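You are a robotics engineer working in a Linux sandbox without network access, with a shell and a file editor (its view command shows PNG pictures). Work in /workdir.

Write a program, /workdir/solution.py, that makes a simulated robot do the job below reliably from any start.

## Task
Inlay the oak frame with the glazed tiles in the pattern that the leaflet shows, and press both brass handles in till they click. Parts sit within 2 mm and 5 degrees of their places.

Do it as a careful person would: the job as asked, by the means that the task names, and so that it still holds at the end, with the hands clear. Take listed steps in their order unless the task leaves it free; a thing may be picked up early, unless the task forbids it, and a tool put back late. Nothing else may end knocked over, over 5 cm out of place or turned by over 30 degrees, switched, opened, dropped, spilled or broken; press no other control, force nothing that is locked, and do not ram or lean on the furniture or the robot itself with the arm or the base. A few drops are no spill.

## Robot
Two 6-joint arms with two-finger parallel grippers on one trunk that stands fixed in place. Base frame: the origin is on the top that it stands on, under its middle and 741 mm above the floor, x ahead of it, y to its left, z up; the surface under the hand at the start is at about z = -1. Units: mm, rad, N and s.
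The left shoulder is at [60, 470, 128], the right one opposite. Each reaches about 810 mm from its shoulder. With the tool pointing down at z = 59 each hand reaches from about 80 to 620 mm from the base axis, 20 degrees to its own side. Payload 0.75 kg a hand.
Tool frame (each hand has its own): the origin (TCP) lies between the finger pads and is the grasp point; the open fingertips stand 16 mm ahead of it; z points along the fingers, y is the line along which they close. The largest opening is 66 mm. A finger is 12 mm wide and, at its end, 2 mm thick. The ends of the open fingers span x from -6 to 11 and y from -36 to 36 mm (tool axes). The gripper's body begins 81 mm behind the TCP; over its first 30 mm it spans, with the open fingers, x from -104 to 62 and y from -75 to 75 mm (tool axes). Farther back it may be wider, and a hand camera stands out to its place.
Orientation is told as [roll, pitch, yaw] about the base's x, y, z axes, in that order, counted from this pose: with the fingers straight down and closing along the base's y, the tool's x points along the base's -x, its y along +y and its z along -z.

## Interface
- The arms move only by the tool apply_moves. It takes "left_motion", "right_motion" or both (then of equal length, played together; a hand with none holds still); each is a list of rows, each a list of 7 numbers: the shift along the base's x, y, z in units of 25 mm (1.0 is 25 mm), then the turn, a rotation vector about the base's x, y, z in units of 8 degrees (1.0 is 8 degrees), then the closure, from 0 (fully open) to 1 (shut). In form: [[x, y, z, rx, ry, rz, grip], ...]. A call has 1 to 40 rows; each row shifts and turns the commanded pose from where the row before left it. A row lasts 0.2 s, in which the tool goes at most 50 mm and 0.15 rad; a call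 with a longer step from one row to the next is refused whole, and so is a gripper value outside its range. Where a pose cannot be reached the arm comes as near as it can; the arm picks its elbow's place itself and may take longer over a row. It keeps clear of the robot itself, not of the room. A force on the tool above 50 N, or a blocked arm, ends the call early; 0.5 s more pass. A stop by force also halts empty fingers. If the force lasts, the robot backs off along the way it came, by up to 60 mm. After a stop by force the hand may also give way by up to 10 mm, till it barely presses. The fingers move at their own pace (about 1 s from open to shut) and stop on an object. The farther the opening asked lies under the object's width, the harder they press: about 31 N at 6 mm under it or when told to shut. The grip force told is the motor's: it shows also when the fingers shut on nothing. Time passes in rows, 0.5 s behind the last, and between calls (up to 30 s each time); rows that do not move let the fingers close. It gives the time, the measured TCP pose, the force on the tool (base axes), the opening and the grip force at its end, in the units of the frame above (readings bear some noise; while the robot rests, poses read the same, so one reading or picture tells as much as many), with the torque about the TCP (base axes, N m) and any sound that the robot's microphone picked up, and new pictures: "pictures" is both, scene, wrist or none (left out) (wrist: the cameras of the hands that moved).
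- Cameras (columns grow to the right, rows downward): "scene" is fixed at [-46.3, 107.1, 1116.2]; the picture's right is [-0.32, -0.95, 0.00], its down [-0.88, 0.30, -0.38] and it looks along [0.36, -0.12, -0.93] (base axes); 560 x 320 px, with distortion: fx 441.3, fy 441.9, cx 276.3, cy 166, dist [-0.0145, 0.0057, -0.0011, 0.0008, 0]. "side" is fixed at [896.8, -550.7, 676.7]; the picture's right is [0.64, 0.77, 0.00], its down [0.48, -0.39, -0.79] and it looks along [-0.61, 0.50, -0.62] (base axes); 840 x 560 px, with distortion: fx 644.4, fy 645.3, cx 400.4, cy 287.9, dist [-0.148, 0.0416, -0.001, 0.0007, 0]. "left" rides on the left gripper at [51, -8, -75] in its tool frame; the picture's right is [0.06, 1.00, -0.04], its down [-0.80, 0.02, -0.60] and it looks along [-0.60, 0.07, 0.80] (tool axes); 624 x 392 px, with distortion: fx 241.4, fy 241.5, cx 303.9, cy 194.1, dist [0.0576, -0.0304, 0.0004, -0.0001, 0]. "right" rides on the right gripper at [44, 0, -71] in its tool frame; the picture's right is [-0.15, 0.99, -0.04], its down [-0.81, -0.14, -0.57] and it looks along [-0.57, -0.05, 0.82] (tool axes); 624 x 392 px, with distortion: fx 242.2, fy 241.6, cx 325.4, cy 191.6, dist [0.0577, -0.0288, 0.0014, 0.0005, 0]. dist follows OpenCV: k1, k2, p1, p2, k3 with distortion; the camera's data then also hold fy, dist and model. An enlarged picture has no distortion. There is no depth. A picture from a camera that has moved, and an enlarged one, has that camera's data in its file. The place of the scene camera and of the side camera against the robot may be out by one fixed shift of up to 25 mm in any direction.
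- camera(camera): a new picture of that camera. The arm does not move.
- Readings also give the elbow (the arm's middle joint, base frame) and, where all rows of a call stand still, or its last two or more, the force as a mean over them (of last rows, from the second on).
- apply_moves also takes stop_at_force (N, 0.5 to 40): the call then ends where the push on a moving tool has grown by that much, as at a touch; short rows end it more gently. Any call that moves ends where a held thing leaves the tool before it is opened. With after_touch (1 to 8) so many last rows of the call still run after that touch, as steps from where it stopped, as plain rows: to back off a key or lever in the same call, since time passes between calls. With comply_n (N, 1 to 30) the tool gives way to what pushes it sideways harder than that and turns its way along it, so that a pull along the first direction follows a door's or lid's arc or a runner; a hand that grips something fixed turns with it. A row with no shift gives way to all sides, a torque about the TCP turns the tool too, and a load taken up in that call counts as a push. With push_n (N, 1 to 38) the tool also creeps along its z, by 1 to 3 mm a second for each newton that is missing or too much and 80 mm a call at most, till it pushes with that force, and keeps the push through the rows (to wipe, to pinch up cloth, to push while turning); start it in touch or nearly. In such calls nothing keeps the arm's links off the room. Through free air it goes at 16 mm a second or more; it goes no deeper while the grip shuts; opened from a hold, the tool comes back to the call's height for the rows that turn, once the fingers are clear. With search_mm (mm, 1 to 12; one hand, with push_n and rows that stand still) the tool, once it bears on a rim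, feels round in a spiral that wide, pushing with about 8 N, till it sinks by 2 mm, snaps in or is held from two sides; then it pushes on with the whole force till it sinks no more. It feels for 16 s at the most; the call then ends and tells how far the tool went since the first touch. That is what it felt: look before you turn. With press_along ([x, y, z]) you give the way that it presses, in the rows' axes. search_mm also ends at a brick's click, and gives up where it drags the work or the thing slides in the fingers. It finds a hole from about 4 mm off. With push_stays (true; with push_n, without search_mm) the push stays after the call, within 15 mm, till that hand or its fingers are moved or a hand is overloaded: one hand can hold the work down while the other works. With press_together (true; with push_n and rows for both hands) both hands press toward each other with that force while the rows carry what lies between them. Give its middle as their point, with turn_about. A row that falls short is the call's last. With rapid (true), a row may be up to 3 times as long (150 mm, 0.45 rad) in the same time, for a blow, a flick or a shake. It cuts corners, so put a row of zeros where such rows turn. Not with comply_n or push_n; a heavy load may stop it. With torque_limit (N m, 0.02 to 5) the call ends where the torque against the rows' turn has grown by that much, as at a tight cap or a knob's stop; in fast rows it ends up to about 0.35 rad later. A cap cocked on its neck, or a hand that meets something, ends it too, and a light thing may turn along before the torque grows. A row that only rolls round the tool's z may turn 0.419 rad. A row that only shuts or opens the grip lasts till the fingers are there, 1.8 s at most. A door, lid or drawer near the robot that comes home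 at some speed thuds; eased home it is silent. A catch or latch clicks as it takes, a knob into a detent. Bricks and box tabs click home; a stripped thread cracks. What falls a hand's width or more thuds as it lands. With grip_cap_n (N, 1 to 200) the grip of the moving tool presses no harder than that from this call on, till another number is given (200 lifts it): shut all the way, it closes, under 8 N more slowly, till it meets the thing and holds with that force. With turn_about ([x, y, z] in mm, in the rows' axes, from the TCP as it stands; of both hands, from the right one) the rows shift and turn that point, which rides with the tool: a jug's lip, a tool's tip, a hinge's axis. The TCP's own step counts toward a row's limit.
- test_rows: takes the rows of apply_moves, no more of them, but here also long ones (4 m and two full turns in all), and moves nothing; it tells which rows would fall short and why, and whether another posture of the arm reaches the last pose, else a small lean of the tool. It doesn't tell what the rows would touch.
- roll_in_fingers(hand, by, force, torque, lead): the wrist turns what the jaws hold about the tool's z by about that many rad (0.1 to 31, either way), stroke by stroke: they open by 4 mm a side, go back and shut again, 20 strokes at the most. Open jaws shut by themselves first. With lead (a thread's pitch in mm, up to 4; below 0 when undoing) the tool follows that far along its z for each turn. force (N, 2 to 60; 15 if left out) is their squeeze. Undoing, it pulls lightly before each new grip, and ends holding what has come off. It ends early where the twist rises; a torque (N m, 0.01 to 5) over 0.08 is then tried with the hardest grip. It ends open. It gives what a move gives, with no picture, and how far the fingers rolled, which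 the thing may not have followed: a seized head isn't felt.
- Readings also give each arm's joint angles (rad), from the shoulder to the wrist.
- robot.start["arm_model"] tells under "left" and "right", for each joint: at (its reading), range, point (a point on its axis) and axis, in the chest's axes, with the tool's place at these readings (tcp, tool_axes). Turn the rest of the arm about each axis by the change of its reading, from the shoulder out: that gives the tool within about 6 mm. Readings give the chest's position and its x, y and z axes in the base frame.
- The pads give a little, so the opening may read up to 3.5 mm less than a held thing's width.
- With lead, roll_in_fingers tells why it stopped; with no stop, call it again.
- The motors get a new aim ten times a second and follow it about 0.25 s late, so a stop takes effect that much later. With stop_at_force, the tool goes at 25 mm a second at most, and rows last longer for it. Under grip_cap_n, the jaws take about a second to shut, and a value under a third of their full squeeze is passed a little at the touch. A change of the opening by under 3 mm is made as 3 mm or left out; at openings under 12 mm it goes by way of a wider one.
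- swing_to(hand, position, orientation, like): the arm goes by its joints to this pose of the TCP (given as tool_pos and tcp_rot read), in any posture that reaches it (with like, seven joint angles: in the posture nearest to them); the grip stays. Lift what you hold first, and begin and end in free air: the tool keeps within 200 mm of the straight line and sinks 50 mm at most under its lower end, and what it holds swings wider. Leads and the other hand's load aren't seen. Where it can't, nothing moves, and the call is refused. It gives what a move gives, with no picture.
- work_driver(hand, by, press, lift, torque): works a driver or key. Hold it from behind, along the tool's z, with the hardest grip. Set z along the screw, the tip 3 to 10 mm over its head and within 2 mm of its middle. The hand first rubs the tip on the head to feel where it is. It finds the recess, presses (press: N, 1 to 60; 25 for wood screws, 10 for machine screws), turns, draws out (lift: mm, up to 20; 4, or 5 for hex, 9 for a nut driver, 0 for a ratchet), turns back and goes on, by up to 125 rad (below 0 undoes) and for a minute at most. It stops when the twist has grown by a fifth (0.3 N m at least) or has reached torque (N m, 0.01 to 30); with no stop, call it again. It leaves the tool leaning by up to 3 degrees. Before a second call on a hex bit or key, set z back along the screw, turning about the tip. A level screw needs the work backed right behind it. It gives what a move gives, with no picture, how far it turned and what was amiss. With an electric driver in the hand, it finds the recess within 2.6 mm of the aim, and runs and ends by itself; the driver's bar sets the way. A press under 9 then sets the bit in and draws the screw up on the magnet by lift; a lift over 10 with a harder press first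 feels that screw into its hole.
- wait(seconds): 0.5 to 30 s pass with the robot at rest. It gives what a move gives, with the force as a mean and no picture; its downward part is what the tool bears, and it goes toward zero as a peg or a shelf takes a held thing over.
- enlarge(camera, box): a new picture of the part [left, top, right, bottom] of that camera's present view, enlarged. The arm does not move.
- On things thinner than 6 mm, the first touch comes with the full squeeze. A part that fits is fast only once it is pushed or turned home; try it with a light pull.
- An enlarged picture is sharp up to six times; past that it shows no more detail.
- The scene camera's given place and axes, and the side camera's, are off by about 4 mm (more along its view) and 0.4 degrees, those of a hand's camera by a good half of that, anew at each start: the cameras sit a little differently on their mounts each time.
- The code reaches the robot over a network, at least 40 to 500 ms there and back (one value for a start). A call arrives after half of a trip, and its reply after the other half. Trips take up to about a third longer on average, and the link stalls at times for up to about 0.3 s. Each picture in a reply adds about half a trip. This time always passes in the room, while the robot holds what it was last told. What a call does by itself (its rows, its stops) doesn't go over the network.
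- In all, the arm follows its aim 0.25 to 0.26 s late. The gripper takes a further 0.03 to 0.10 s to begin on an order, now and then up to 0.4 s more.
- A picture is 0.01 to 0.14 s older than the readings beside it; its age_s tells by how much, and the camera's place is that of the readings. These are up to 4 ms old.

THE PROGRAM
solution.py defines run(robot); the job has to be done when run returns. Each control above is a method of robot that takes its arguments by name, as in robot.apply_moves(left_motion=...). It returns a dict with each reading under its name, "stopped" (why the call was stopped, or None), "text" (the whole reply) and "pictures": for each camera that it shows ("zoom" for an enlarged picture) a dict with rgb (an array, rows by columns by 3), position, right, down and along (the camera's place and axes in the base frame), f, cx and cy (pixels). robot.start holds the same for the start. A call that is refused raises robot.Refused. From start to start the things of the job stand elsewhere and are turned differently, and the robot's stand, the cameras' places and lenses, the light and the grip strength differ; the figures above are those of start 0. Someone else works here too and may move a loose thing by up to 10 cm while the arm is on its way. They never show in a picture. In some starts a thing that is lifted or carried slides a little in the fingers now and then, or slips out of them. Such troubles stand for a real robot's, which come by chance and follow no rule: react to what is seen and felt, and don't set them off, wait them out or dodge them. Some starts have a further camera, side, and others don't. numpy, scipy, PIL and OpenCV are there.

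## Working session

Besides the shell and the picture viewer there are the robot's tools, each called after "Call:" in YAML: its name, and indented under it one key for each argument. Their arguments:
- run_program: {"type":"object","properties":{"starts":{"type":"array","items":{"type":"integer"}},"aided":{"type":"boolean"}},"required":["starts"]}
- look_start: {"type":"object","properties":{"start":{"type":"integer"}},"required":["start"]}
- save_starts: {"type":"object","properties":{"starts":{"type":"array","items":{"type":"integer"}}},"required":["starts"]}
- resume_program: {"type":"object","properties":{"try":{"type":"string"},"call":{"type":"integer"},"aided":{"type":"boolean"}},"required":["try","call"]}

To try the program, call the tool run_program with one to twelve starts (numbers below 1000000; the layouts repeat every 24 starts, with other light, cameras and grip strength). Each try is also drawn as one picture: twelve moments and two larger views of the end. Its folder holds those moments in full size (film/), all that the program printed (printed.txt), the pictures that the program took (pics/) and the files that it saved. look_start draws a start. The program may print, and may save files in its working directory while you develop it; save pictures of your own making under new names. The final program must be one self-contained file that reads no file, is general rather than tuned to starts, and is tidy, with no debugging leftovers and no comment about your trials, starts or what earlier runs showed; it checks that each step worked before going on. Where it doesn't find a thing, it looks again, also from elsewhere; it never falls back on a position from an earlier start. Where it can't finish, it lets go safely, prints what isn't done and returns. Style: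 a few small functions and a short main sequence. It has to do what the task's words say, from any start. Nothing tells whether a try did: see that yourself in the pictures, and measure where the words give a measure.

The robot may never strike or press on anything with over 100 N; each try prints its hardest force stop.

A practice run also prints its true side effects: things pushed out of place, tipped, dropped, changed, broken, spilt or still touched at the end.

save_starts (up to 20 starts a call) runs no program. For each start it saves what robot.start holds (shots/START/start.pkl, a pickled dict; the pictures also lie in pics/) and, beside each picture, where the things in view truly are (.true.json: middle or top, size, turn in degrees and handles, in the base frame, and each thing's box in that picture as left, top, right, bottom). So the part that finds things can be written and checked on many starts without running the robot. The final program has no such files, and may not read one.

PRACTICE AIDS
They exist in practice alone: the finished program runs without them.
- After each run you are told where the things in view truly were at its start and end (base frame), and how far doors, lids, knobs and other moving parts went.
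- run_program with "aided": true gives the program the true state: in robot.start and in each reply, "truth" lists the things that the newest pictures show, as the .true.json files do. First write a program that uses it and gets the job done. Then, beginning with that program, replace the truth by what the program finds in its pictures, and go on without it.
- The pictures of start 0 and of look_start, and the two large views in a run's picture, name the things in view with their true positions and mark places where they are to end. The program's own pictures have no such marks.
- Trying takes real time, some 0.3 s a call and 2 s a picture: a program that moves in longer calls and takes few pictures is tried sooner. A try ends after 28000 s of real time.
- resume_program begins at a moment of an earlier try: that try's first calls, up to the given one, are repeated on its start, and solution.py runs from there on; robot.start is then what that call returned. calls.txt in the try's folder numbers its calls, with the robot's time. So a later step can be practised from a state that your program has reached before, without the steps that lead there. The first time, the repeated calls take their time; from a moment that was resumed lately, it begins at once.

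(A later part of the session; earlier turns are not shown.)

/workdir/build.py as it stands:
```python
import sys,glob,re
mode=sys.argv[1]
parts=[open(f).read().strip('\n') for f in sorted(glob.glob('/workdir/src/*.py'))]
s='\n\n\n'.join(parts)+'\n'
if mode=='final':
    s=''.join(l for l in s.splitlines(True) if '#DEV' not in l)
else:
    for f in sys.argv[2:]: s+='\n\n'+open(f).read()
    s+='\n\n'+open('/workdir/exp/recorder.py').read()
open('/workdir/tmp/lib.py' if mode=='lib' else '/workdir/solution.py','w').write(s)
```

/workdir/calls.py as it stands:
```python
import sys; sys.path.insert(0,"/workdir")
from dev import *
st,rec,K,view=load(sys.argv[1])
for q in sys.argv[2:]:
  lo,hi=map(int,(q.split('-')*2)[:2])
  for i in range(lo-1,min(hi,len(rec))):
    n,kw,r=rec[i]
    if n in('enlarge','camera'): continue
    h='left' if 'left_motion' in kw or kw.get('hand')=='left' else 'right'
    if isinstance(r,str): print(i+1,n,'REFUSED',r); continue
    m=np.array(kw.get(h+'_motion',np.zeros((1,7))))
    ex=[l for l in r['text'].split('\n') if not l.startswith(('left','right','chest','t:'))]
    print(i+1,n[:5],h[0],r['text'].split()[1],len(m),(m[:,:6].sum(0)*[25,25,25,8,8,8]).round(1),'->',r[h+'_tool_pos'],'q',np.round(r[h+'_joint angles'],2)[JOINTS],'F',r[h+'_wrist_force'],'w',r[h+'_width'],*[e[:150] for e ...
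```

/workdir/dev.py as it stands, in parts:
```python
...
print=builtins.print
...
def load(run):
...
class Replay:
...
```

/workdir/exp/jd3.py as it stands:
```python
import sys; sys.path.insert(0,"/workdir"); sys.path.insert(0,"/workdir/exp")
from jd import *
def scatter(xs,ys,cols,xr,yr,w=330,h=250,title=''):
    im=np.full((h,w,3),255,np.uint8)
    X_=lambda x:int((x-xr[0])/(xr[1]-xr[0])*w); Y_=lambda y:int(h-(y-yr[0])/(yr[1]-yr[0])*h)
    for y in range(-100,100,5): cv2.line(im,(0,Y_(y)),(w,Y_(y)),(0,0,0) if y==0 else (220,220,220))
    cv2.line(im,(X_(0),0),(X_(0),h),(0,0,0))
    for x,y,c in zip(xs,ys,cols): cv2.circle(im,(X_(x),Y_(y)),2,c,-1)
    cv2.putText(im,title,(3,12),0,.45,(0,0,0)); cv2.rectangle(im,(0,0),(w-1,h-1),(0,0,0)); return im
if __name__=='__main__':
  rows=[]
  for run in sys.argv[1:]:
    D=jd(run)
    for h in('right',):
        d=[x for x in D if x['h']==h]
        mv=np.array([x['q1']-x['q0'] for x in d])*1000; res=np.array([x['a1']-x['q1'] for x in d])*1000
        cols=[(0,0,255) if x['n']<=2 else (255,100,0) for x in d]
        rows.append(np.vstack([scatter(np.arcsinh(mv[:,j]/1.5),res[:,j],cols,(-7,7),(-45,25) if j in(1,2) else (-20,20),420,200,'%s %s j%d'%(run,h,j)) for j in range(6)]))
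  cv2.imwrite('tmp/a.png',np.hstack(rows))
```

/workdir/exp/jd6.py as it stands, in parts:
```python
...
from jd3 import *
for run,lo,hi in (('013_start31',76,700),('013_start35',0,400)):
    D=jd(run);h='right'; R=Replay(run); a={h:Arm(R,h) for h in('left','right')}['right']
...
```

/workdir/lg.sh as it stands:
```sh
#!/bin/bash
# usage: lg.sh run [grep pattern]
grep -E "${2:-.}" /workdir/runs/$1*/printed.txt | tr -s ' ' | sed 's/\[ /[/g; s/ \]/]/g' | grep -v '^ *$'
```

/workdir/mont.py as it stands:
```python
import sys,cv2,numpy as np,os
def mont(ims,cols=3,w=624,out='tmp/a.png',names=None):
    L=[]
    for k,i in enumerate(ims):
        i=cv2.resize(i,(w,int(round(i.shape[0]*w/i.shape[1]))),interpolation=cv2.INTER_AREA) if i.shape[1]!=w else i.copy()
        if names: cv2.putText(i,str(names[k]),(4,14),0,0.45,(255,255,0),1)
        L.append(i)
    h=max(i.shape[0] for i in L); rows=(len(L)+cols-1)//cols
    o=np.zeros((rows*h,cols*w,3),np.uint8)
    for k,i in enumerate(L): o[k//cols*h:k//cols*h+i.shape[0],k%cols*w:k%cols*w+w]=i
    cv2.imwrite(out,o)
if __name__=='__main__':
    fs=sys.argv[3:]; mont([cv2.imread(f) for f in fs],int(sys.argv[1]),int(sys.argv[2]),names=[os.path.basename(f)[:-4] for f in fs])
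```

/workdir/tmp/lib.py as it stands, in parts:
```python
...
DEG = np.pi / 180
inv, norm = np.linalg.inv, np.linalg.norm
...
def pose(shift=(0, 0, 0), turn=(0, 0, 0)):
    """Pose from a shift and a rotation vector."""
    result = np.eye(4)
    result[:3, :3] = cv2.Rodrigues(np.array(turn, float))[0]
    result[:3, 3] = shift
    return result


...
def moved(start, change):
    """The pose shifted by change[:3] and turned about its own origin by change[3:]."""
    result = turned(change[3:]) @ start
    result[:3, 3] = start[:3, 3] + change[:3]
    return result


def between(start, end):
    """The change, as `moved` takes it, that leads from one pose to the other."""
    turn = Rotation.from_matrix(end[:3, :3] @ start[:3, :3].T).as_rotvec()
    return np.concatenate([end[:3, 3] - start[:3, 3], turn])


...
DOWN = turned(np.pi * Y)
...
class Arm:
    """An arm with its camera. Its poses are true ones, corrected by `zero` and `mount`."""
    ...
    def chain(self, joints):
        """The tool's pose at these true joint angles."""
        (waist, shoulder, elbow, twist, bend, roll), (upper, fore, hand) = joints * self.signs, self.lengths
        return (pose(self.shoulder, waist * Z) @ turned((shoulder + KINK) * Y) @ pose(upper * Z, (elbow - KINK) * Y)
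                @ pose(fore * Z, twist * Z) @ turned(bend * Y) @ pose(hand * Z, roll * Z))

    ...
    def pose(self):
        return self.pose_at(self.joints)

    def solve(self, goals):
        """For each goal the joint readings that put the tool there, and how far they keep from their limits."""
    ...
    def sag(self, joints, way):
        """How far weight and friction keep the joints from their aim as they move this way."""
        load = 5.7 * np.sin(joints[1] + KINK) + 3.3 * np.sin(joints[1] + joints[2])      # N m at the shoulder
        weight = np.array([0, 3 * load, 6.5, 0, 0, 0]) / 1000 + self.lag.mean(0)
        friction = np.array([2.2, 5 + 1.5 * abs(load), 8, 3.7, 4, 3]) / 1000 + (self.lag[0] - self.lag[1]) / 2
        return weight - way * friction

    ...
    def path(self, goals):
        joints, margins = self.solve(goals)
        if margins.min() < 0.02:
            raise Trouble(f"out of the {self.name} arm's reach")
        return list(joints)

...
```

Call:
run_program:
  starts: [24,35]
  aided: true

```text
start 24: the program ran to its end; ended at 227 s after 235 calls; force stops 0; side effects: none; picture: runs/014_start24/film.png
truly, at the start (base frame, mm): red square tile middle [490.0, -364.0, 17.0], turned -142.0 degrees; red square tile middle [261.0, 276.0, 17.0], turned -76.0 degrees; yellow square tile middle [521.0, 436.0, 17.0], turned -16.0 degrees; yellow square tile middle [274.0, 429.0, 17.0], turned 138.0 degrees; teal square tile middle [219.0, -390.0, 17.0], turned 144.0 degrees; teal square tile middle [354.0, -154.0, 17.0], turned 78.0 degrees; teal square tile middle [324.0, -320.0, 17.0], turned 164.0 degrees; teal square tile middle [376.0, 334.0, 17.0], turned -32.0 degrees; white large triangle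 tile middle [339.0, -253.0, 17.0], turned 167.0 degrees; white large triangle tile middle [349.0, 485.0, 17.0], turned -16.0 degrees; white large triangle tile middle [340.0, 271.0, 17.0], turned 165.0 degrees; white large triangle tile middle [196.0, 412.0, 5.0], turned 89.0 degrees; yellow large triangle tile middle [423.0, -448.0, 8.0], turned 124.0 degrees; yellow large triangle tile middle [342.0, -380.0, 17.0], turned -44.0 degrees; red small triangle tile middle [418.0, -147.0, 17.0], turned 117.0 degrees; red small triangle tile middle [478.0, 390.0, 17.0], turned 17.0 degrees
truly, at the end (base frame, mm): red square tile middle [490.0, -364.0, 17.0], turned -142.0 degrees; red square tile middle [261.0, 276.0, 17.0], turned -76.0 degrees; yellow square tile middle [521.0, 436.0, 17.0], turned -16.0 degrees; yellow square tile middle [274.0, 429.0, 17.0], turned 138.0 degrees; teal square tile middle [219.0, -390.0, 17.0], turned 144.0 degrees; teal square tile middle [354.0, -154.0, 17.0], turned 78.0 degrees; teal square tile middle [324.0, -320.0, 17.0], turned 164.0 degrees; teal square tile middle [376.0, 334.0, 17.0], turned -32.0 degrees; white large triangle tile middle [339.0, -253.0, 17.0], turned 167.0 degrees; white large triangle tile middle [349.0, 485.0, 17.0], turned -16.0 degrees; white large triangle tile middle [340.0, 271.0, 17.0], turned 165.0 degrees; white large triangle tile middle [196.0, 412.0, 5.0], turned 89.0 degrees; yellow large triangle tile middle [423.0, -448.0, 8.0], turned 124.0 degrees; yellow large triangle tile middle [342.0, -380.0, 17.0], turned -44.0 degrees; red small triangle tile middle [418.0, -147.0, 17.0], turned 117.0 degrees; red small triangle tile middle [478.0, 390.0, 17.0], turned 17.0 degrees

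start 35: the program ran to its end; ended at 224 s after 235 calls; force stops 0; side effects: none; picture: runs/014_start35/film.png
truly, at the start (base frame, mm): red square tile middle [386.0, -433.0, 3.0], turned -157.0 degrees; red square tile middle [393.0, -261.0, 15.0], turned -83.0 degrees; yellow square tile middle [281.0, 372.0, 15.0], turned 55.0 degrees; yellow square tile middle [339.0, -150.0, 15.0], turned 112.0 degrees; teal square tile middle [191.0, -270.0, 9.0], turned -19.0 degrees; teal square tile middle [499.0, 390.0, 15.0], turned -143.0 degrees; teal square tile middle [248.0, 300.0, 15.0], turned 78.0 degrees; teal square tile middle [403.0, 367.0, 15.0], turned 167.0 degrees; white large triangle tile middle [490.0, -422.0, 3.0], turned -174.0 degrees; white large triangle tile middle [332.0, 430.0, 15.0], turned -84.0 degrees; white large triangle tile middle [258.0, -371.0, 15.0], turned 54.0 degrees; white large triangle tile middle [199.0, 421.0, 15.0], turned 75.0 degrees; yellow large triangle tile middle [539.0, -286.0, 3.0], turned 140.0 degrees; yellow large triangle tile middle [355.0, 264.0, 15.0], turned -97.0 degrees; red small triangle tile middle [467.0, -118.0, 15.0], turned -139.0 degrees; red small triangle tile middle [466.0, 444.0, 15.0], turned -178.0 degrees
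truly, at the end (base frame, mm): red square tile middle [386.0, -433.0, 3.0], turned -157.0 degrees; red square tile middle [393.0, -261.0, 15.0], turned -83.0 degrees; yellow square tile middle [281.0, 372.0, 15.0], turned 55.0 degrees; yellow square tile middle [339.0, -150.0, 15.0], turned 112.0 degrees; teal square tile middle [191.0, -270.0, 9.0], turned -19.0 degrees; teal square tile middle [499.0, 390.0, 15.0], turned -143.0 degrees; teal square tile middle [248.0, 300.0, 15.0], turned 78.0 degrees; teal square tile middle [403.0, 367.0, 15.0], turned 167.0 degrees; white large triangle tile middle [490.0, -422.0, 3.0], turned -174.0 degrees; white large triangle tile middle [332.0, 430.0, 15.0], turned -84.0 degrees; white large triangle tile middle [258.0, -371.0, 15.0], turned 54.0 degrees; white large triangle tile middle [199.0, 421.0, 15.0], turned 75.0 degrees; yellow large triangle tile middle [539.0, -286.0, 3.0], turned 140.0 degrees; yellow large triangle tile middle [355.0, 264.0, 15.0], turned -97.0 degrees; red small triangle tile middle [467.0, -118.0, 15.0], turned -139.0 degrees; red small triangle tile middle [466.0, 444.0, 15.0], turned -178.0 degrees
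```

```bash
cd /workdir && ./lg.sh 014_start24; cat > exp/jd7.py <<'E'
import sys; sys.path.insert(0,"/workdir"); sys.path.insert(0,"/workdir/exp")
from jd3 import *
outs=[load(r)[2][0]['out'] for r in sys.argv[1:]]
cols=[]
for m in outs[0]:
    ims=[]
    for j in range(6):
        xs=[];ys=[];cs=[]
        for o,c in zip(outs,((0,0,255),(255,100,0))):
            a=np.array([l[0] for l in o[m]]); q=np.array([l[1] for l in o[m]])
            xs+=list(range(len(a))); ys+=list((a-q)[:,j]*1000); cs+=[c]*len(a)
        ims.append(scatter(xs,ys,cs,(-1,45),(-45,5) if j==1 else (-25,10) if j==2 else (-12,12),230,130,'%s j%d'%(m,j)))
    cols.append(np.vstack(ims))
cv2.imwrite('tmp/a.png',np.hstack(cols))
E
python3 exp/jd7.py 014_start24 014_start35
```

```text
[51] A 0.7767441860465116
[97] B 1.1651162790697676
[143] C 0.7744186046511631
[189] D 0.7790697674418605
[235] E 1.3674418604651166
[235] real 142 cpu 0
```

View /workdir/tmp/a.png

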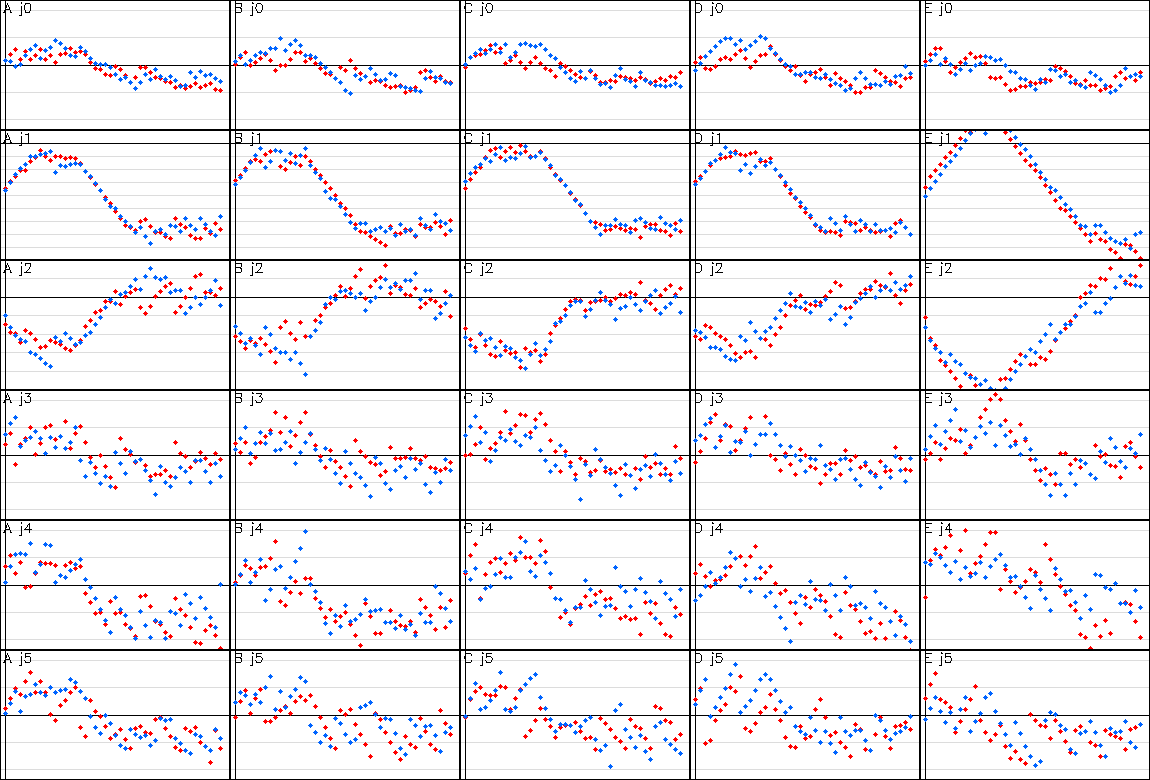

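```bash
cd /workdir && python3 calls.py 013_start35 110-116 158-165 | tr -s ' ' | cut -c1-220; python3 exp/jd.py 013_start35 109 116; python3 exp/jd.py 013_start35 158 165; ./lg.sh 013_start35 | sed -n 18,60p | cut -c1-170
```

```text
110 apply r 153.5 5 [ 1.2 1.4 38.4 0.6 -0.8 -0.2] -> [401.6, -261.9, 63.4] q [0.52 0.47 1.5 0.07 1.51 0.41] F [0.9, 0.4, -4.1] w 50.0
112 apply r 161.2 35 [-88.4 360.2 -15.1 26.6 -33.1 216.6] -> [316.3, 99.7, 58.9] q [ 1.16 0.89 0.75 -0.04 1.22 -2.76] F [0.8, 1.9, 2.0] w 50.0
113 apply l 162.5 4 [ -6.7 -91.2 0.3 -0.9 -0.8 0.9] -> [318.2, 328.6, 166.2] q [ 0.02 -0.26 2.24 0.79 1.25 -1.9 ] F [5.0, -0.1, -0.2] w 66.0
114 apply r 163.3 1 [-0.3 2.1 13.7 1.3 -0.1 0.5] -> [314.7, 98.4, 54.4] q [ 1.16 0.89 0.77 -0.03 1.22 -2.76] F [3.5, 6.9, -1.0] w 50.0
115 apply r 164.1 1 [ 0.2 0.1 -8.1 -0.9 -0.1 -0.4] -> [315.8, 98.8, 56.2] q [ 1.16 0.89 0.76 -0.04 1.22 -2.75] F [-4.4, -9.1, -1.2] w 50.0
116 apply r 164.8 1 [ 0.9 -0.5 -1. -0. 0.2 0.2] -> [315.8, 100.2, 58.1] q [ 1.16 0.89 0.75 -0.03 1.22 -2.76] F [-4.2, -9.9, -1.8] w 50.0
158 apply r 201.4 4 [ 0.7 -2.7 -17.6 -0. 0.8 -1. ] -> [283.5, 68.3, 49.3] q [ 1.19 0.85 0.83 -0.03 1.36 0.41] F [-0.6, -1.3, 0.9] w 49.6
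159 apply r 202.2 1 [ 1.4 3. 13.8 1. -1.2 0.1] -> [286.0, 67.9, 49.4] q [ 1.19 0.85 0.83 -0.04 1.36 0.41] F [-2.3, -3.3, -2.5] w 49.6
162 apply r 203.3 1 [-1.5 1.1 -0.4 0.4 0.5 -0.3] -> [285.9, 68.7, 49.6] q [ 1.19 0.85 0.83 -0.04 1.36 0.42] F [0.7, 1.2, -0.7] w 49.6
163 apply r 204.0 1 [-0.2 0.3 0.5 0. 0. 0.5] -> [286.1, 70.7, 54.0] q [ 1.19 0.85 0.81 -0.04 1.36 0.42] F [-0.9, -5.6, -2.1] w 49.6
164 apply r 204.8 1 [-0.1 -1.6 6.6 0.7 -1. -0.1] -> [285.0, 68.1, 51.5] q [ 1.19 0.84 0.84 -0.04 1.35 0.41] F [5.1, 11.4, -0.4] w 49.6
165 apply r 205.5 1 [-0.6 0.2 0. -0. -0. -0.2] -> [285.9, 68.1, 51.7] q [ 1.19 0.84 0.84 -0.04 1.35 0.42] F [5.7, 12.1, -0.2] w 49.6
109 r 2  -0.6  -1   0.2 |  -1.4  -0  -1.4 |  -3.6  -0  -3.1 |  -2.3  -0  -1.9 |   7.2   6   1.1 |   0.9   1   0.1
110 r 5   0.2  -1   0.8 | -60.0 -49 -11.1 | -48.3 -41  -7.6 |   0.5   0   0.4 |  86.1  79   7.2 |   7.8   3   4.6
112 r 35 643.3 644  -0.2 | 433.0 415  17.5 | -740.8 -746   5.2 | -99.4 -99  -0.4 | -289.4 -286  -3.3 | -3167.4 -3171   3.5
113 l 4 324.4 316   8.0 | -72.4 -65  -7.4 |  76.5  76   0.7 |  99.4  93   6.4 | -220.0 -216  -3.5 | 219.8 206  13.9
114 r 1  -1.6  -0  -1.3 |  -1.4  -2   0.1 |  -0.3  17 -16.9 |  10.5   6   4.6 |  -1.4  -9   7.2 |  -7.2  -4  -3.1
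115 r 1   1.8   1   0.8 |  19.5   1  18.8 | -29.1  -7 -22.5 |  -6.4  -8   1.5 |  13.7   3  10.7 |   7.8   9  -1.1
116 r 1  -2.7   1  -3.4 |  20.4   2  18.5 | -22.5  -9 -13.5 |   7.7   1   7.2 |  10.7   3   7.9 |  -9.0  -1  -8.0
[0. 0. 0. 0. 0. 0.] [0.69 1.   1.69 1.07 1.47 1.08]
158 r 4  -4.2  -1  -3.6 |  17.1   3  14.5 |  46.3  37   9.4 |  10.4  13  -2.3 | -49.8 -40 -10.3 |   5.8   1   4.4
159 r 1   0.3  -0   0.6 |   0.2   3  -2.4 |  -7.5  -5  -2.6 | -14.8 -12  -3.0 |  -2.9   2  -4.7 |   7.4   6   1.4
162 r 1   0.6   1  -0.1 |  -2.4  -1  -1.3 |  -1.1   2  -2.7 |   6.2  -0   6.3 |  -9.0  -5  -4.0 |   6.9  12  -4.7
163 r 1  -0.1   0  -0.3 |  -1.3   1  -2.6 |  -4.2 -17  12.5 |   8.0   2   5.8 |  -3.5   9 -12.6 | -14.0  -5  -9.2
164 r 1   2.9   0   2.7 | -31.8 -14 -18.0 |  46.5  34  12.1 |  -6.8  -1  -6.2 | -34.3 -20 -14.0 |  -1.5  -4   2.3
165 r 1   4.2   1   3.1 | -18.0  -1 -17.4 |  12.1   1  11.3 |  -7.7  -8   0.1 | -14.0  -2 -11.7 |   6.8   3   3.9
[0. 0. 0. 0. 0. 0.] [0.69 1.   1.69 1.07 1.47 1.08]
[30] rms [0.93 0.74 0.9 0.47 1.19 0.45] [-11.55 -1.62 6.43 0.02]
[32] right 110 -40 True [-0.85 1.29 0.35 0. -0. -0.]
[32] rms [0.91 0.67 0.87 0.43 1.13 0.48] [-10.13 -0.83 6.04 0.02]
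[34] right 120 20 True [-0.16 0.01 3.45 0.01 -0. -0.]
[34] rms [0.86 0.69 0.97 0.45 1.22 0.54] [-9.77 -0.44 6.4 0.02]
[36] right 110 90 True [0.84 -0.36 -0.02 0.01 -0. -0.]
[36] rms [1.12 0.66 0.97 0.48 1.36 0.59] [-9.09 0.08 5.85 0.02]
[38] right 70 100 True [1.88 -0.42 -0.5 -0. -0. -0.]
[38] rms [1.12 0.62 1.01 0.55 1.27 0.57] [-8.96 -0.02 5.88 0.02]
[40] right 110 130 True [1.26 -1.7 0.08 0. -0. -0.]
[40] rms [1.09 0.88 0.99 0.57 1.36 0.51] [-9.38 -0.38 6.35 0.02]
[42] right 70 180 True [0.29 0.72 -0.13 -0. 0. -0.]
[42] rms [1.09 0.86 0.96 0.68 1.43 0.5] [-9.27 -0.53 6.22 0.02]
[60] frame [318.5 74.9 18.1 0. 0. 92.4]
[60] NEXT red square [395.2 -429.4 -3.5 0. 0. 24.5] [0.62 0.21] t= None
[60] plan 0 right cost 3.7 pick [398.9 -428.1 19. 0. 0. 24.5] [0. 0. 0.] put [323.1 39.5 40.6 0. -0. 47.4]
[62] inspect 0.94 [390.5 -431.6 -6.6 -1.3 2. 24.2] [-4.6 -2. -3.1] [1. 0.63]
[62] plan 0 right cost 2.9 pick [393.5 -430.7 19. -0. 0. 24.3] [0. 0. 0.] put [323.1 39.5 40.6 0. -0. 47.4]
[64] again 0.94 [0.3 0.6 -1.5 0. 0.7 -0.4]
[70] gripped [-0.06 0.33 0.71] 49.6 50.0 [-1. -0.7 -0.2]
[72] again 0.95 [-0.7 -0.5 0.2 0.1 1.4 0.4]
[79] measure 0.79 [0. 0.8 -0.5 1.6 -0.5 0.3] F0.82 [-0.5 -0.6 0.1 -0.3 0.3 0.1] F0.88 [-1.3 -0.2 0.1 -0. 0.1 -0.1]
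[79] align 1.73 1.68 [0.5 1.6 0.6 1.8 -1. -0.1]
[90] measure 0.82 [0.1 -0.4 1.1 -0.7 0.5 -0.] F0.75 [-0.6 -0.4 -0.5 -0.3 0.3 0.] F0.90 [-1.3 -0.1 0.1 -0. 0.1 -0.2]
[90] align 0.37 1.06 [-0.3 -0.2 0.6 -0.7 0.7 0.]
[94] measure 0.82 [-0.9 -0.1 -0.2 -1. 0.2 -0.2] F0.90 [-1.2 -0.7 -0.9 -0.3 0.3 0.2] F0.92 [-1.3 -0.1 0.1 -0. 0.1 -0.2]
[94] LAID red square at [-38. 0.] [1.06 0.77] [-0.9 -0.1 -0.2 -1. 0.2 -0.2]
[94] NEXT red square [342.9 -147.8 8.5 0. 0. 23.1] [0.07 0.4] t= None
[94] plan 0 right cost 6.4 pick [350.3 -145. 29.4 0. 16. 23.1] [0. 0. 0.] put [311.3 107.3 39. 0. 16. -132.6]
[97] inspect 0.86 [341.5 -149.1 8. -0. -1.8 23.4] [-1.6 -1.4 -0.5] [0.22 1.12]
[97] NEXT red square [399.1 -257.4 8.6 0. 0. 8.] [0.2 0.1] t= None
[97] plan 0 right cost 5.9 pick [407. -256.6 29.5 0. 16. 8.] [0. 0. 0.] put [311.3 107.3 39. 0. 16. -132.6]
[99] inspect 0.72 [396.2 -260.2 6.7 -6. 3.1 8.1] [-2.7 -2.2 -2.] [0.79 0.55]
[99] plan 0 right cost 6.0 pick [404.9 -257.1 32.8 -6.4 19. 6.3] [0. 0. 0.] put [311.3 107.3 39. 0. 16. -132.6]
[101] again 0.86 [-0.3 0.7 0.4 -1.7 -1.3 -0.5]
[109] gripped [-0.28 0.08 -0.7] 50.0 50.0 [-2.5 -1. 0.8]
[111] again 0.94 [-1.4 -0.2 -0.7 -3. -0.8 -0.3]
[118] measure 0.71 [-1. -0.2 -0.3 -2.2 -0.6 -0.3] F0.68 [1.1 0.6 0.4 0.2 0.2 0.1] F0.90 [-2.7 -0.4 1.3 -0.1 0.1 -0.5]
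[118] align 2.05 1.77 [-1.4 0.5 0.4 -2.1 -0.8 -0.4]
[121] measure 0.72 [0.2 0.2 0.8 0.7 0.2 -0.3] F0.65 [0.9 0.3 -0.3 0.1 0.3 0.1] F0.90 [-2.7 -0.4 1.3 -0.1 0.1 -0.5]
[121] align 1.02 2.47 [-0.8 0.5 2. 0.7 0.2 -0.1]
[126] measure 0.65 [-0.2 -0.1 0.1 -1.7 -0.8 0.1] F0.64 [0.9 0. 0.2 0. 0.3 0.1] F0.90 [-2.7 -0.4 1.4 -0.2 0.1 -0.5]
[126] align 0.58 1.59 [-0.3 -0.1 0.8 -1.3 -0.7 0.2]
```

```bash
cd /workdir && cat > exp/simctl.py <<'E'
import sys; sys.path.insert(0,"/workdir"); sys.path.insert(0,"/workdir/exp")
from dev import *
R=Replay('013_start31'); a={h:Arm(R,h) for h in('left','right')}['right']
rng=np.random.default_rng(0)
def plant(q,aim,sp,sr,fs=1,off=0):
    n=a.solve(moved(a.chain(aim),rng.normal(size=6)*np.repeat([sp,sr],3)))[0][0]
    w=a.sag(q,np.zeros(6)); f=(a.sag(q,-np.ones(6))-w)
    return np.clip(q,n+w+f*(off-fs),n+w+f*(off+fs))
if __name__=='__main__':
  for r in('014_start24','014_start35'):
    o=load(r)[2][0]['out']
    for m in 'ABCD':
        e=np.array([l[0]-l[1] for l in o[m]])*1000; print(m,e[29:].std(0),e[29:].mean(0),e[9:16].mean(0))
  aims=[l[0] for l in o['A']]
  for sp,sr in((.5,0),(.5,.002),(.7,0),(.7,.002),(1,0)):
    es=[]
    for t in range(10):
        q=o['A'][0][1]; e=[]
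        for x in aims: q=plant(q,x,sp,sr); e.append((x-q)*1000)
        es.append(e)
    es=np.array(es); print(sp,sr,es[:,29:].std(1).mean(0),es[:,29:].mean((0,1)),es[:,9:16].mean((0,1)))
E
python3 exp/simctl.py | tr -s ' '
```

```text
A [0.86 2.27 2.77 1.84 2.56 2.24] [ -3.52 -33.85 1.22 -1.45 -7.69 -4.01] [ 2.02 -6.08 -12.77 4.04 3.41 1.49]
B [1.13 2.6 3.26 1.47 2.53 2.5 ] [ -3.26 -33.77 0.76 -1.27 -6.61 -3.98] [ 1.04 -7.6 -9.1 4.81 -0.95 2.09]
C [0.48 1.46 1.81 1.54 2.12 2.31] [ -2.53 -33.17 0.55 -2.38 -5.85 -2.77] [ 0.64 -3.38 -15.63 6.08 5.93 0.3 ]
D [1.17 2. 2.58 1.53 3.2 2.2 ] [ -3.16 -32.96 1.46 -1.78 -7.85 -3.9 ] [ 1.59 -5.39 -13.93 3.88 4. 0.83]
A [0.82 2.71 3.37 1.77 2.75 2.04] [ -2.34 -32.76 1.54 -3.7 -5.48 -4.22] [ 3.05 -8.03 -12.52 2.21 3.14 5.05]
B [1.12 2.19 3.31 1.95 2.36 2.05] [ -3.09 -32.36 1.51 -3.42 -5.94 -3.18] [ 3.3 -5.32 -15.85 1.84 3.64 3.58]
C [0.99 1.63 1.98 1.95 2.44 3.11] [ -3.09 -31.21 -2.05 -3.41 -1.79 -4.35] [ 3.2 -4.45 -15.73 3.1 4.26 4.25]
D [1.2 1.89 3.42 1.88 3.08 1.72] [ -2.84 -32.45 0.52 -2.93 -4.64 -2.77] [ 4.08 -8.9 -9.55 3.13 0.1 4.25]
0.5 0 [0.75 1.39 1.76 0.04 1.44 0.9 ] [ -2.03 -32.67 0.82 -3.69 -3.86 -3.07] [ 1.83 -4.55 -13.68 3.7 3.82 2.82]
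0.5 0.002 [1.05 1.95 2.7 1.69 2.45 1.77] [ -1.75 -32.51 -0.11 -3.28 -2.54 -2.39] [ 1.79 -4.75 -12.81 3.24 2.86 2.36]
0.7 0 [1.2 1.96 2.87 0.06 2.12 1.44] [ -1.59 -32.2 -0.62 -3.7 -3.09 -2.76] [ 1.69 -5.02 -11.84 3.7 2.83 2.81]
0.7 0.002 [1.21 1.91 2.27 1.64 2.4 1.99] [ -1.3 -32.39 -0.16 -3.1 -2.6 -1.74] [ 1.63 -5.37 -11.63 2.83 2.12 1.88]
1 0 [1.46 2.55 3.53 0.08 2.26 1.66] [ -0.98 -32.31 -1.45 -3.71 -2.59 -2.23] [ 1.4 -5.99 -11.42 3.7 3.45 2.68]
```

```bash
cd /workdir && cat > exp/simctl2.py <<'E'
import sys; sys.path.insert(0,"/workdir/exp")
from simctl import *
def settle(goal,q,fs,off,within,mode,fr,thr,ki,gain=1,tries=25):
    extra=np.zeros((2,6)); worst=0
    for n in range(tries):
        P=a.chain(q); e=between(np.eye(4),inv(P)@goal)
        if n: worst=max(worst,norm(e[:3]))
        level=abs(e[2])<within+0.4 and norm(e[3:5])<1.2*DEG
        if level and norm(e[:2])<within and abs(e[5])<within*DEG: return n,worst
        sw=np.cross(Z,e[:3])/a.lengths[2]+e[5]*Z; swung=P@pose(-a.lengths[2]*Z,sw)@pose(a.lengths[2]*Z)
        ch=a.solve(swung if level and mode else goal)[0][0]-q
        way=np.sign(ch)*(abs(ch)>thr) if thr>0 else np.tanh(ch/-thr)
        sel=np.array([way<0,way>0])
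        q1=plant(q,q+gain*ch+(extra*sel).sum(0)*abs(way)-a.sag(q,fr*way),.55,.002,fs,off)
        extra+=ki*sel*abs(way)*(ch-(q1-q)).clip(-.008,.008); q=q1
    return tries,worst
goals=[pose((320,y,50),yaw*Z)@DOWN for y in(-150,-50,80) for yaw in(0,1)]
import itertools
for mode,fr,thr,ki,gain in [(1,1,.001,0,1),(1,1,.001,.3,1),(0,1,.001,.3,1),(1,.8,.001,.3,1),(1,.8,.001,.5,1),(1,.7,.001,.4,1),(0,.7,.001,.4,1),(1,.7,-.001,.4,1),(1,.8,-.002,.4,1),(1,.6,.001,.4,1),(1,.8,.001,.3,.7),(1,.85,.002,.3,.8),(1,.9,.001,.3,.6)]:
    out=[]
    for within in(.4,.7):
        rr=[]
        for t in range(240):
            g=goals[t%6]; q=a.solve(moved(g,rng.normal(size=6)*np.repeat([1.2,.004],3)))[0][0]
            rr.append(settle(g,q,rng.uniform(.8,1.35,6),rng.uniform(-.25,.25,6),within,mode,fr,thr,ki,gain))
        rr=np.array(rr); out+=[rr[:,0].mean(),np.quantile(rr[:,0],.95),np.quantile(rr[:,1],.95)]
    print(mode,fr,thr,ki,gain,np.round(out,1))
E
OMP_NUM_THREADS=1 python3 exp/simctl2.py | tr -s ' '
```

```text
1 1 0.001 0 1 [11.1 25. 30.3 9.8 25. 30.1]
1 1 0.001 0.3 1 [10.9 25. 33.5 9.4 25. 34.8]
0 1 0.001 0.3 1 [12. 25. 33.8 10. 25. 34.4]
1 0.8 0.001 0.3 1 [11. 25. 34.6 9.7 25. 33.6]
1 0.8 0.001 0.5 1 [10.8 25. 36.3 9.5 25. 35.8]
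1 0.7 0.001 0.4 1 [11.1 25. 35. 9.7 25. 34.4]
0 0.7 0.001 0.4 1 [12.7 25. 34.9 10.5 25. 34.9]
1 0.7 -0.001 0.4 1 [11. 25. 35. 9.7 25. 35. ]
1 0.8 -0.002 0.4 1 [11.4 25. 33.7 9.7 25. 34.5]
1 0.6 0.001 0.4 1 [11.4 25. 35.5 9.9 25. 34.1]
1 0.8 0.001 0.3 0.7 [11.2 25. 33.9 9.9 25. 35.3]
1 0.85 0.002 0.3 0.8 [12.6 25. 32.9 10. 25. 33. ]
1 0.9 0.001 0.3 0.6 [11.3 25. 34.9 10. 25. 35.3]
```

```bash
cd /workdir && sed -i 's/for y in(-150,-50,80)/for y in(-150,-50,20)/' exp/simctl2.py && echo 'print(a.solve(goals)[0],a.lengths)' >> exp/simctl2.py && OMP_NUM_THREADS=1 python3 exp/simctl2.py | tr -s ' '
```

```text
1 1 0.001 0 1 [ 4.3 12. 3.6 2.1 5. 2.6]
1 1 0.001 0.3 1 [ 4.5 13. 3.8 1.8 5. 2.8]
0 1 0.001 0.3 1 [ 6.4 20. 4. 2.9 8. 3.7]
1 0.8 0.001 0.3 1 [ 4.8 11. 3.5 2.2 6. 3. ]
1 0.8 0.001 0.5 1 [ 4.5 11. 3.9 1.9 5. 2.7]
1 0.7 0.001 0.4 1 [ 4.6 11. 3.7 2.3 6. 3.5]
0 0.7 0.001 0.4 1 [ 7.9 25. 4.5 4. 9. 4.1]
1 0.7 -0.001 0.4 1 [ 4.7 12. 4. 2.5 7. 3.2]
1 0.8 -0.002 0.4 1 [ 4.7 12. 2.9 2.4 7. 3.2]
1 0.6 0.001 0.4 1 [ 5.4 15. 4.2 2.3 7. 3.2]
1 0.8 0.001 0.3 0.7 [ 4.9 14. 3.2 2.5 6. 3. ]
1 0.85 0.002 0.3 0.8 [ 6.2 24. 3.8 2.5 8. 3. ]
1 0.9 0.001 0.3 0.6 [ 5.1 14. 3.9 2.6 7. 3.1]
[[ 0.89 0.32 1.76 -0. 1.07 0.89]
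 [ 0.89 0.32 1.76 0. 1.07 -0.11]
 [ 1.02 0.57 1.34 -0. 1.23 1.02]
 [ 1.02 0.57 1.34 -0. 1.23 0.02]
 [ 1.08 0.81 0.91 -0. 1.43 1.08]
 [ 1.08 0.81 0.91 -0. 1.43 0.08]] [305.85 300.06 199.82]
```

```bash
cd /workdir
cat exp/e_scan.py exp/t_survey.py; ./lg.sh 013_start35 TROUBLE
```

```text
def run(robot):
    arms=[Arm(robot,'left'),Arm(robot,'right')]; scene=Camera(robot,'scene')
    for a in arms: a.anchor(); a.park()
    seen=find_frame(scene); print(seen)
    frame=calibrate(arms,seen); print(frame)
    for a in arms: print(a.zero/DEG,a.mount[:3,3],a.lag*1000)
    keep('cal',frame=frame,seen=seen,arms={a.name:(a.zero,a.mount) for a in arms})
    keep('scan',scene.scan(frame@inv(seen)@camera_pose(scene.whole),4))
    for a in arms:
        a.travel(pose((400,a.side*370,220),.45*Y)@DOWN,150); keep('hscan',a.camera.scan(a.pose@a.mount,2),arm=a.name,tool=a.pose)
        a.travel(pose((440,a.side*130,130),0*Y)@DOWN,100); keep('handles',a.camera.scan(a.pose@a.mount,2),arm=a.name,tool=a.pose)
        ts=[t for t in robot.start['truth'] if t['centre'][1]*a.side>120 and t['centre'][0]>200 and t['centre'][0]<480]
        ts.sort(key=lambda t:-t.get('tilt',0)-3*(t['centre'][2]<frame[2,3]-10))
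        for t in ts[:5]:
            c=np.array(t['centre']); tool=pose(c+70*Z,heading(c-a.pivots[0])*Z)@DOWN
            if a.solve(tool) is None: continue
            a.travel(tool,0); keep('tile',a.look([c],55),arm=a.name,tool=a.pose,truth=t)
        a.park()
import sys; sys.path.insert(0,"/workdir")
from dev import *
import dev
from multiprocessing import Pool
def go(run):
    st,rec,K,view=load(run); fr=K[0]['frame']; v=view([k for k in K if k['tag']=='scan'][0]); t=time.time()
    n=[0]; r0=recognise
    def spy(*a): n[0]+=1; return r0(*a)
    dev.recognise=spy
    b=Bench(fr,v); b.survey(v)
    O=lambda L:[f"{(t_.colour[0]+t_.shape.name[:2]) if t_.shape is not STRIP else 'st'}{round(t_.score*100)}"+('/%d'%(np.arccos(t_.place[2,2])/DEG) if t_.place[2,2]<.99 else '') for t_ in L]; o=O(b.loose)
    print(run[-3:],n[0],'%.0fs'%(time.time()-t),len(b.loose),[getattr(s,'name','strip') for s in b.missing()],' '.join(sorted(o,key=lambda s:s[1:3]+s[0])),'| REJ',' '.join(sorted(set(O([r for r in b.rejects if r.score>.62])))))
    v.clear[:]=1; v.rgb=draw(v,[(t.shape,t.place) for t in b.loose],col=(255,0,255))[...,::-1]
    pickle.dump([(getattr(t.shape,'name','strip'),t.place,t.tint) for t in b.loose],open('tmp/loose_%s.pkl'%run,'wb'))
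    return topview(v,fr[2,3],(20,620),(-600,600),.8)
runs=sys.argv[1:]
if len(runs)==1: dev.VERBOSE=1
cv2.setNumThreads(1)
with Pool(2) as p: ims=p.map(go,runs)
mont(ims[:6],2,960)
if ims[6:]: mont(ims[6:12],2,960,'tmp/b.png')
[382] TROUBLE the right arm was stopped: stopped in row 1 (right hand): the held thing left the tool; the commanded pose is now the measured one
[512] TROUBLE the left arm was stopped: stopped in row 15 (left hand): the arm was blocked (arm near the robot's body); the commanded pose is now the measured one
[535] TROUBLE no yellow large triangle was found
[555] TROUBLE no yellow large triangle was found
[574] TROUBLE no yellow large triangle was found
[593] TROUBLE no yellow large triangle was found
[612] TROUBLE no yellow large triangle was found
[631] TROUBLE no yellow large triangle was found
[775] TROUBLE the small triangle could not be lined up
[808] TROUBLE the fingers did not get round the small triangle
[934] TROUBLE the small triangle could not be lined up
```

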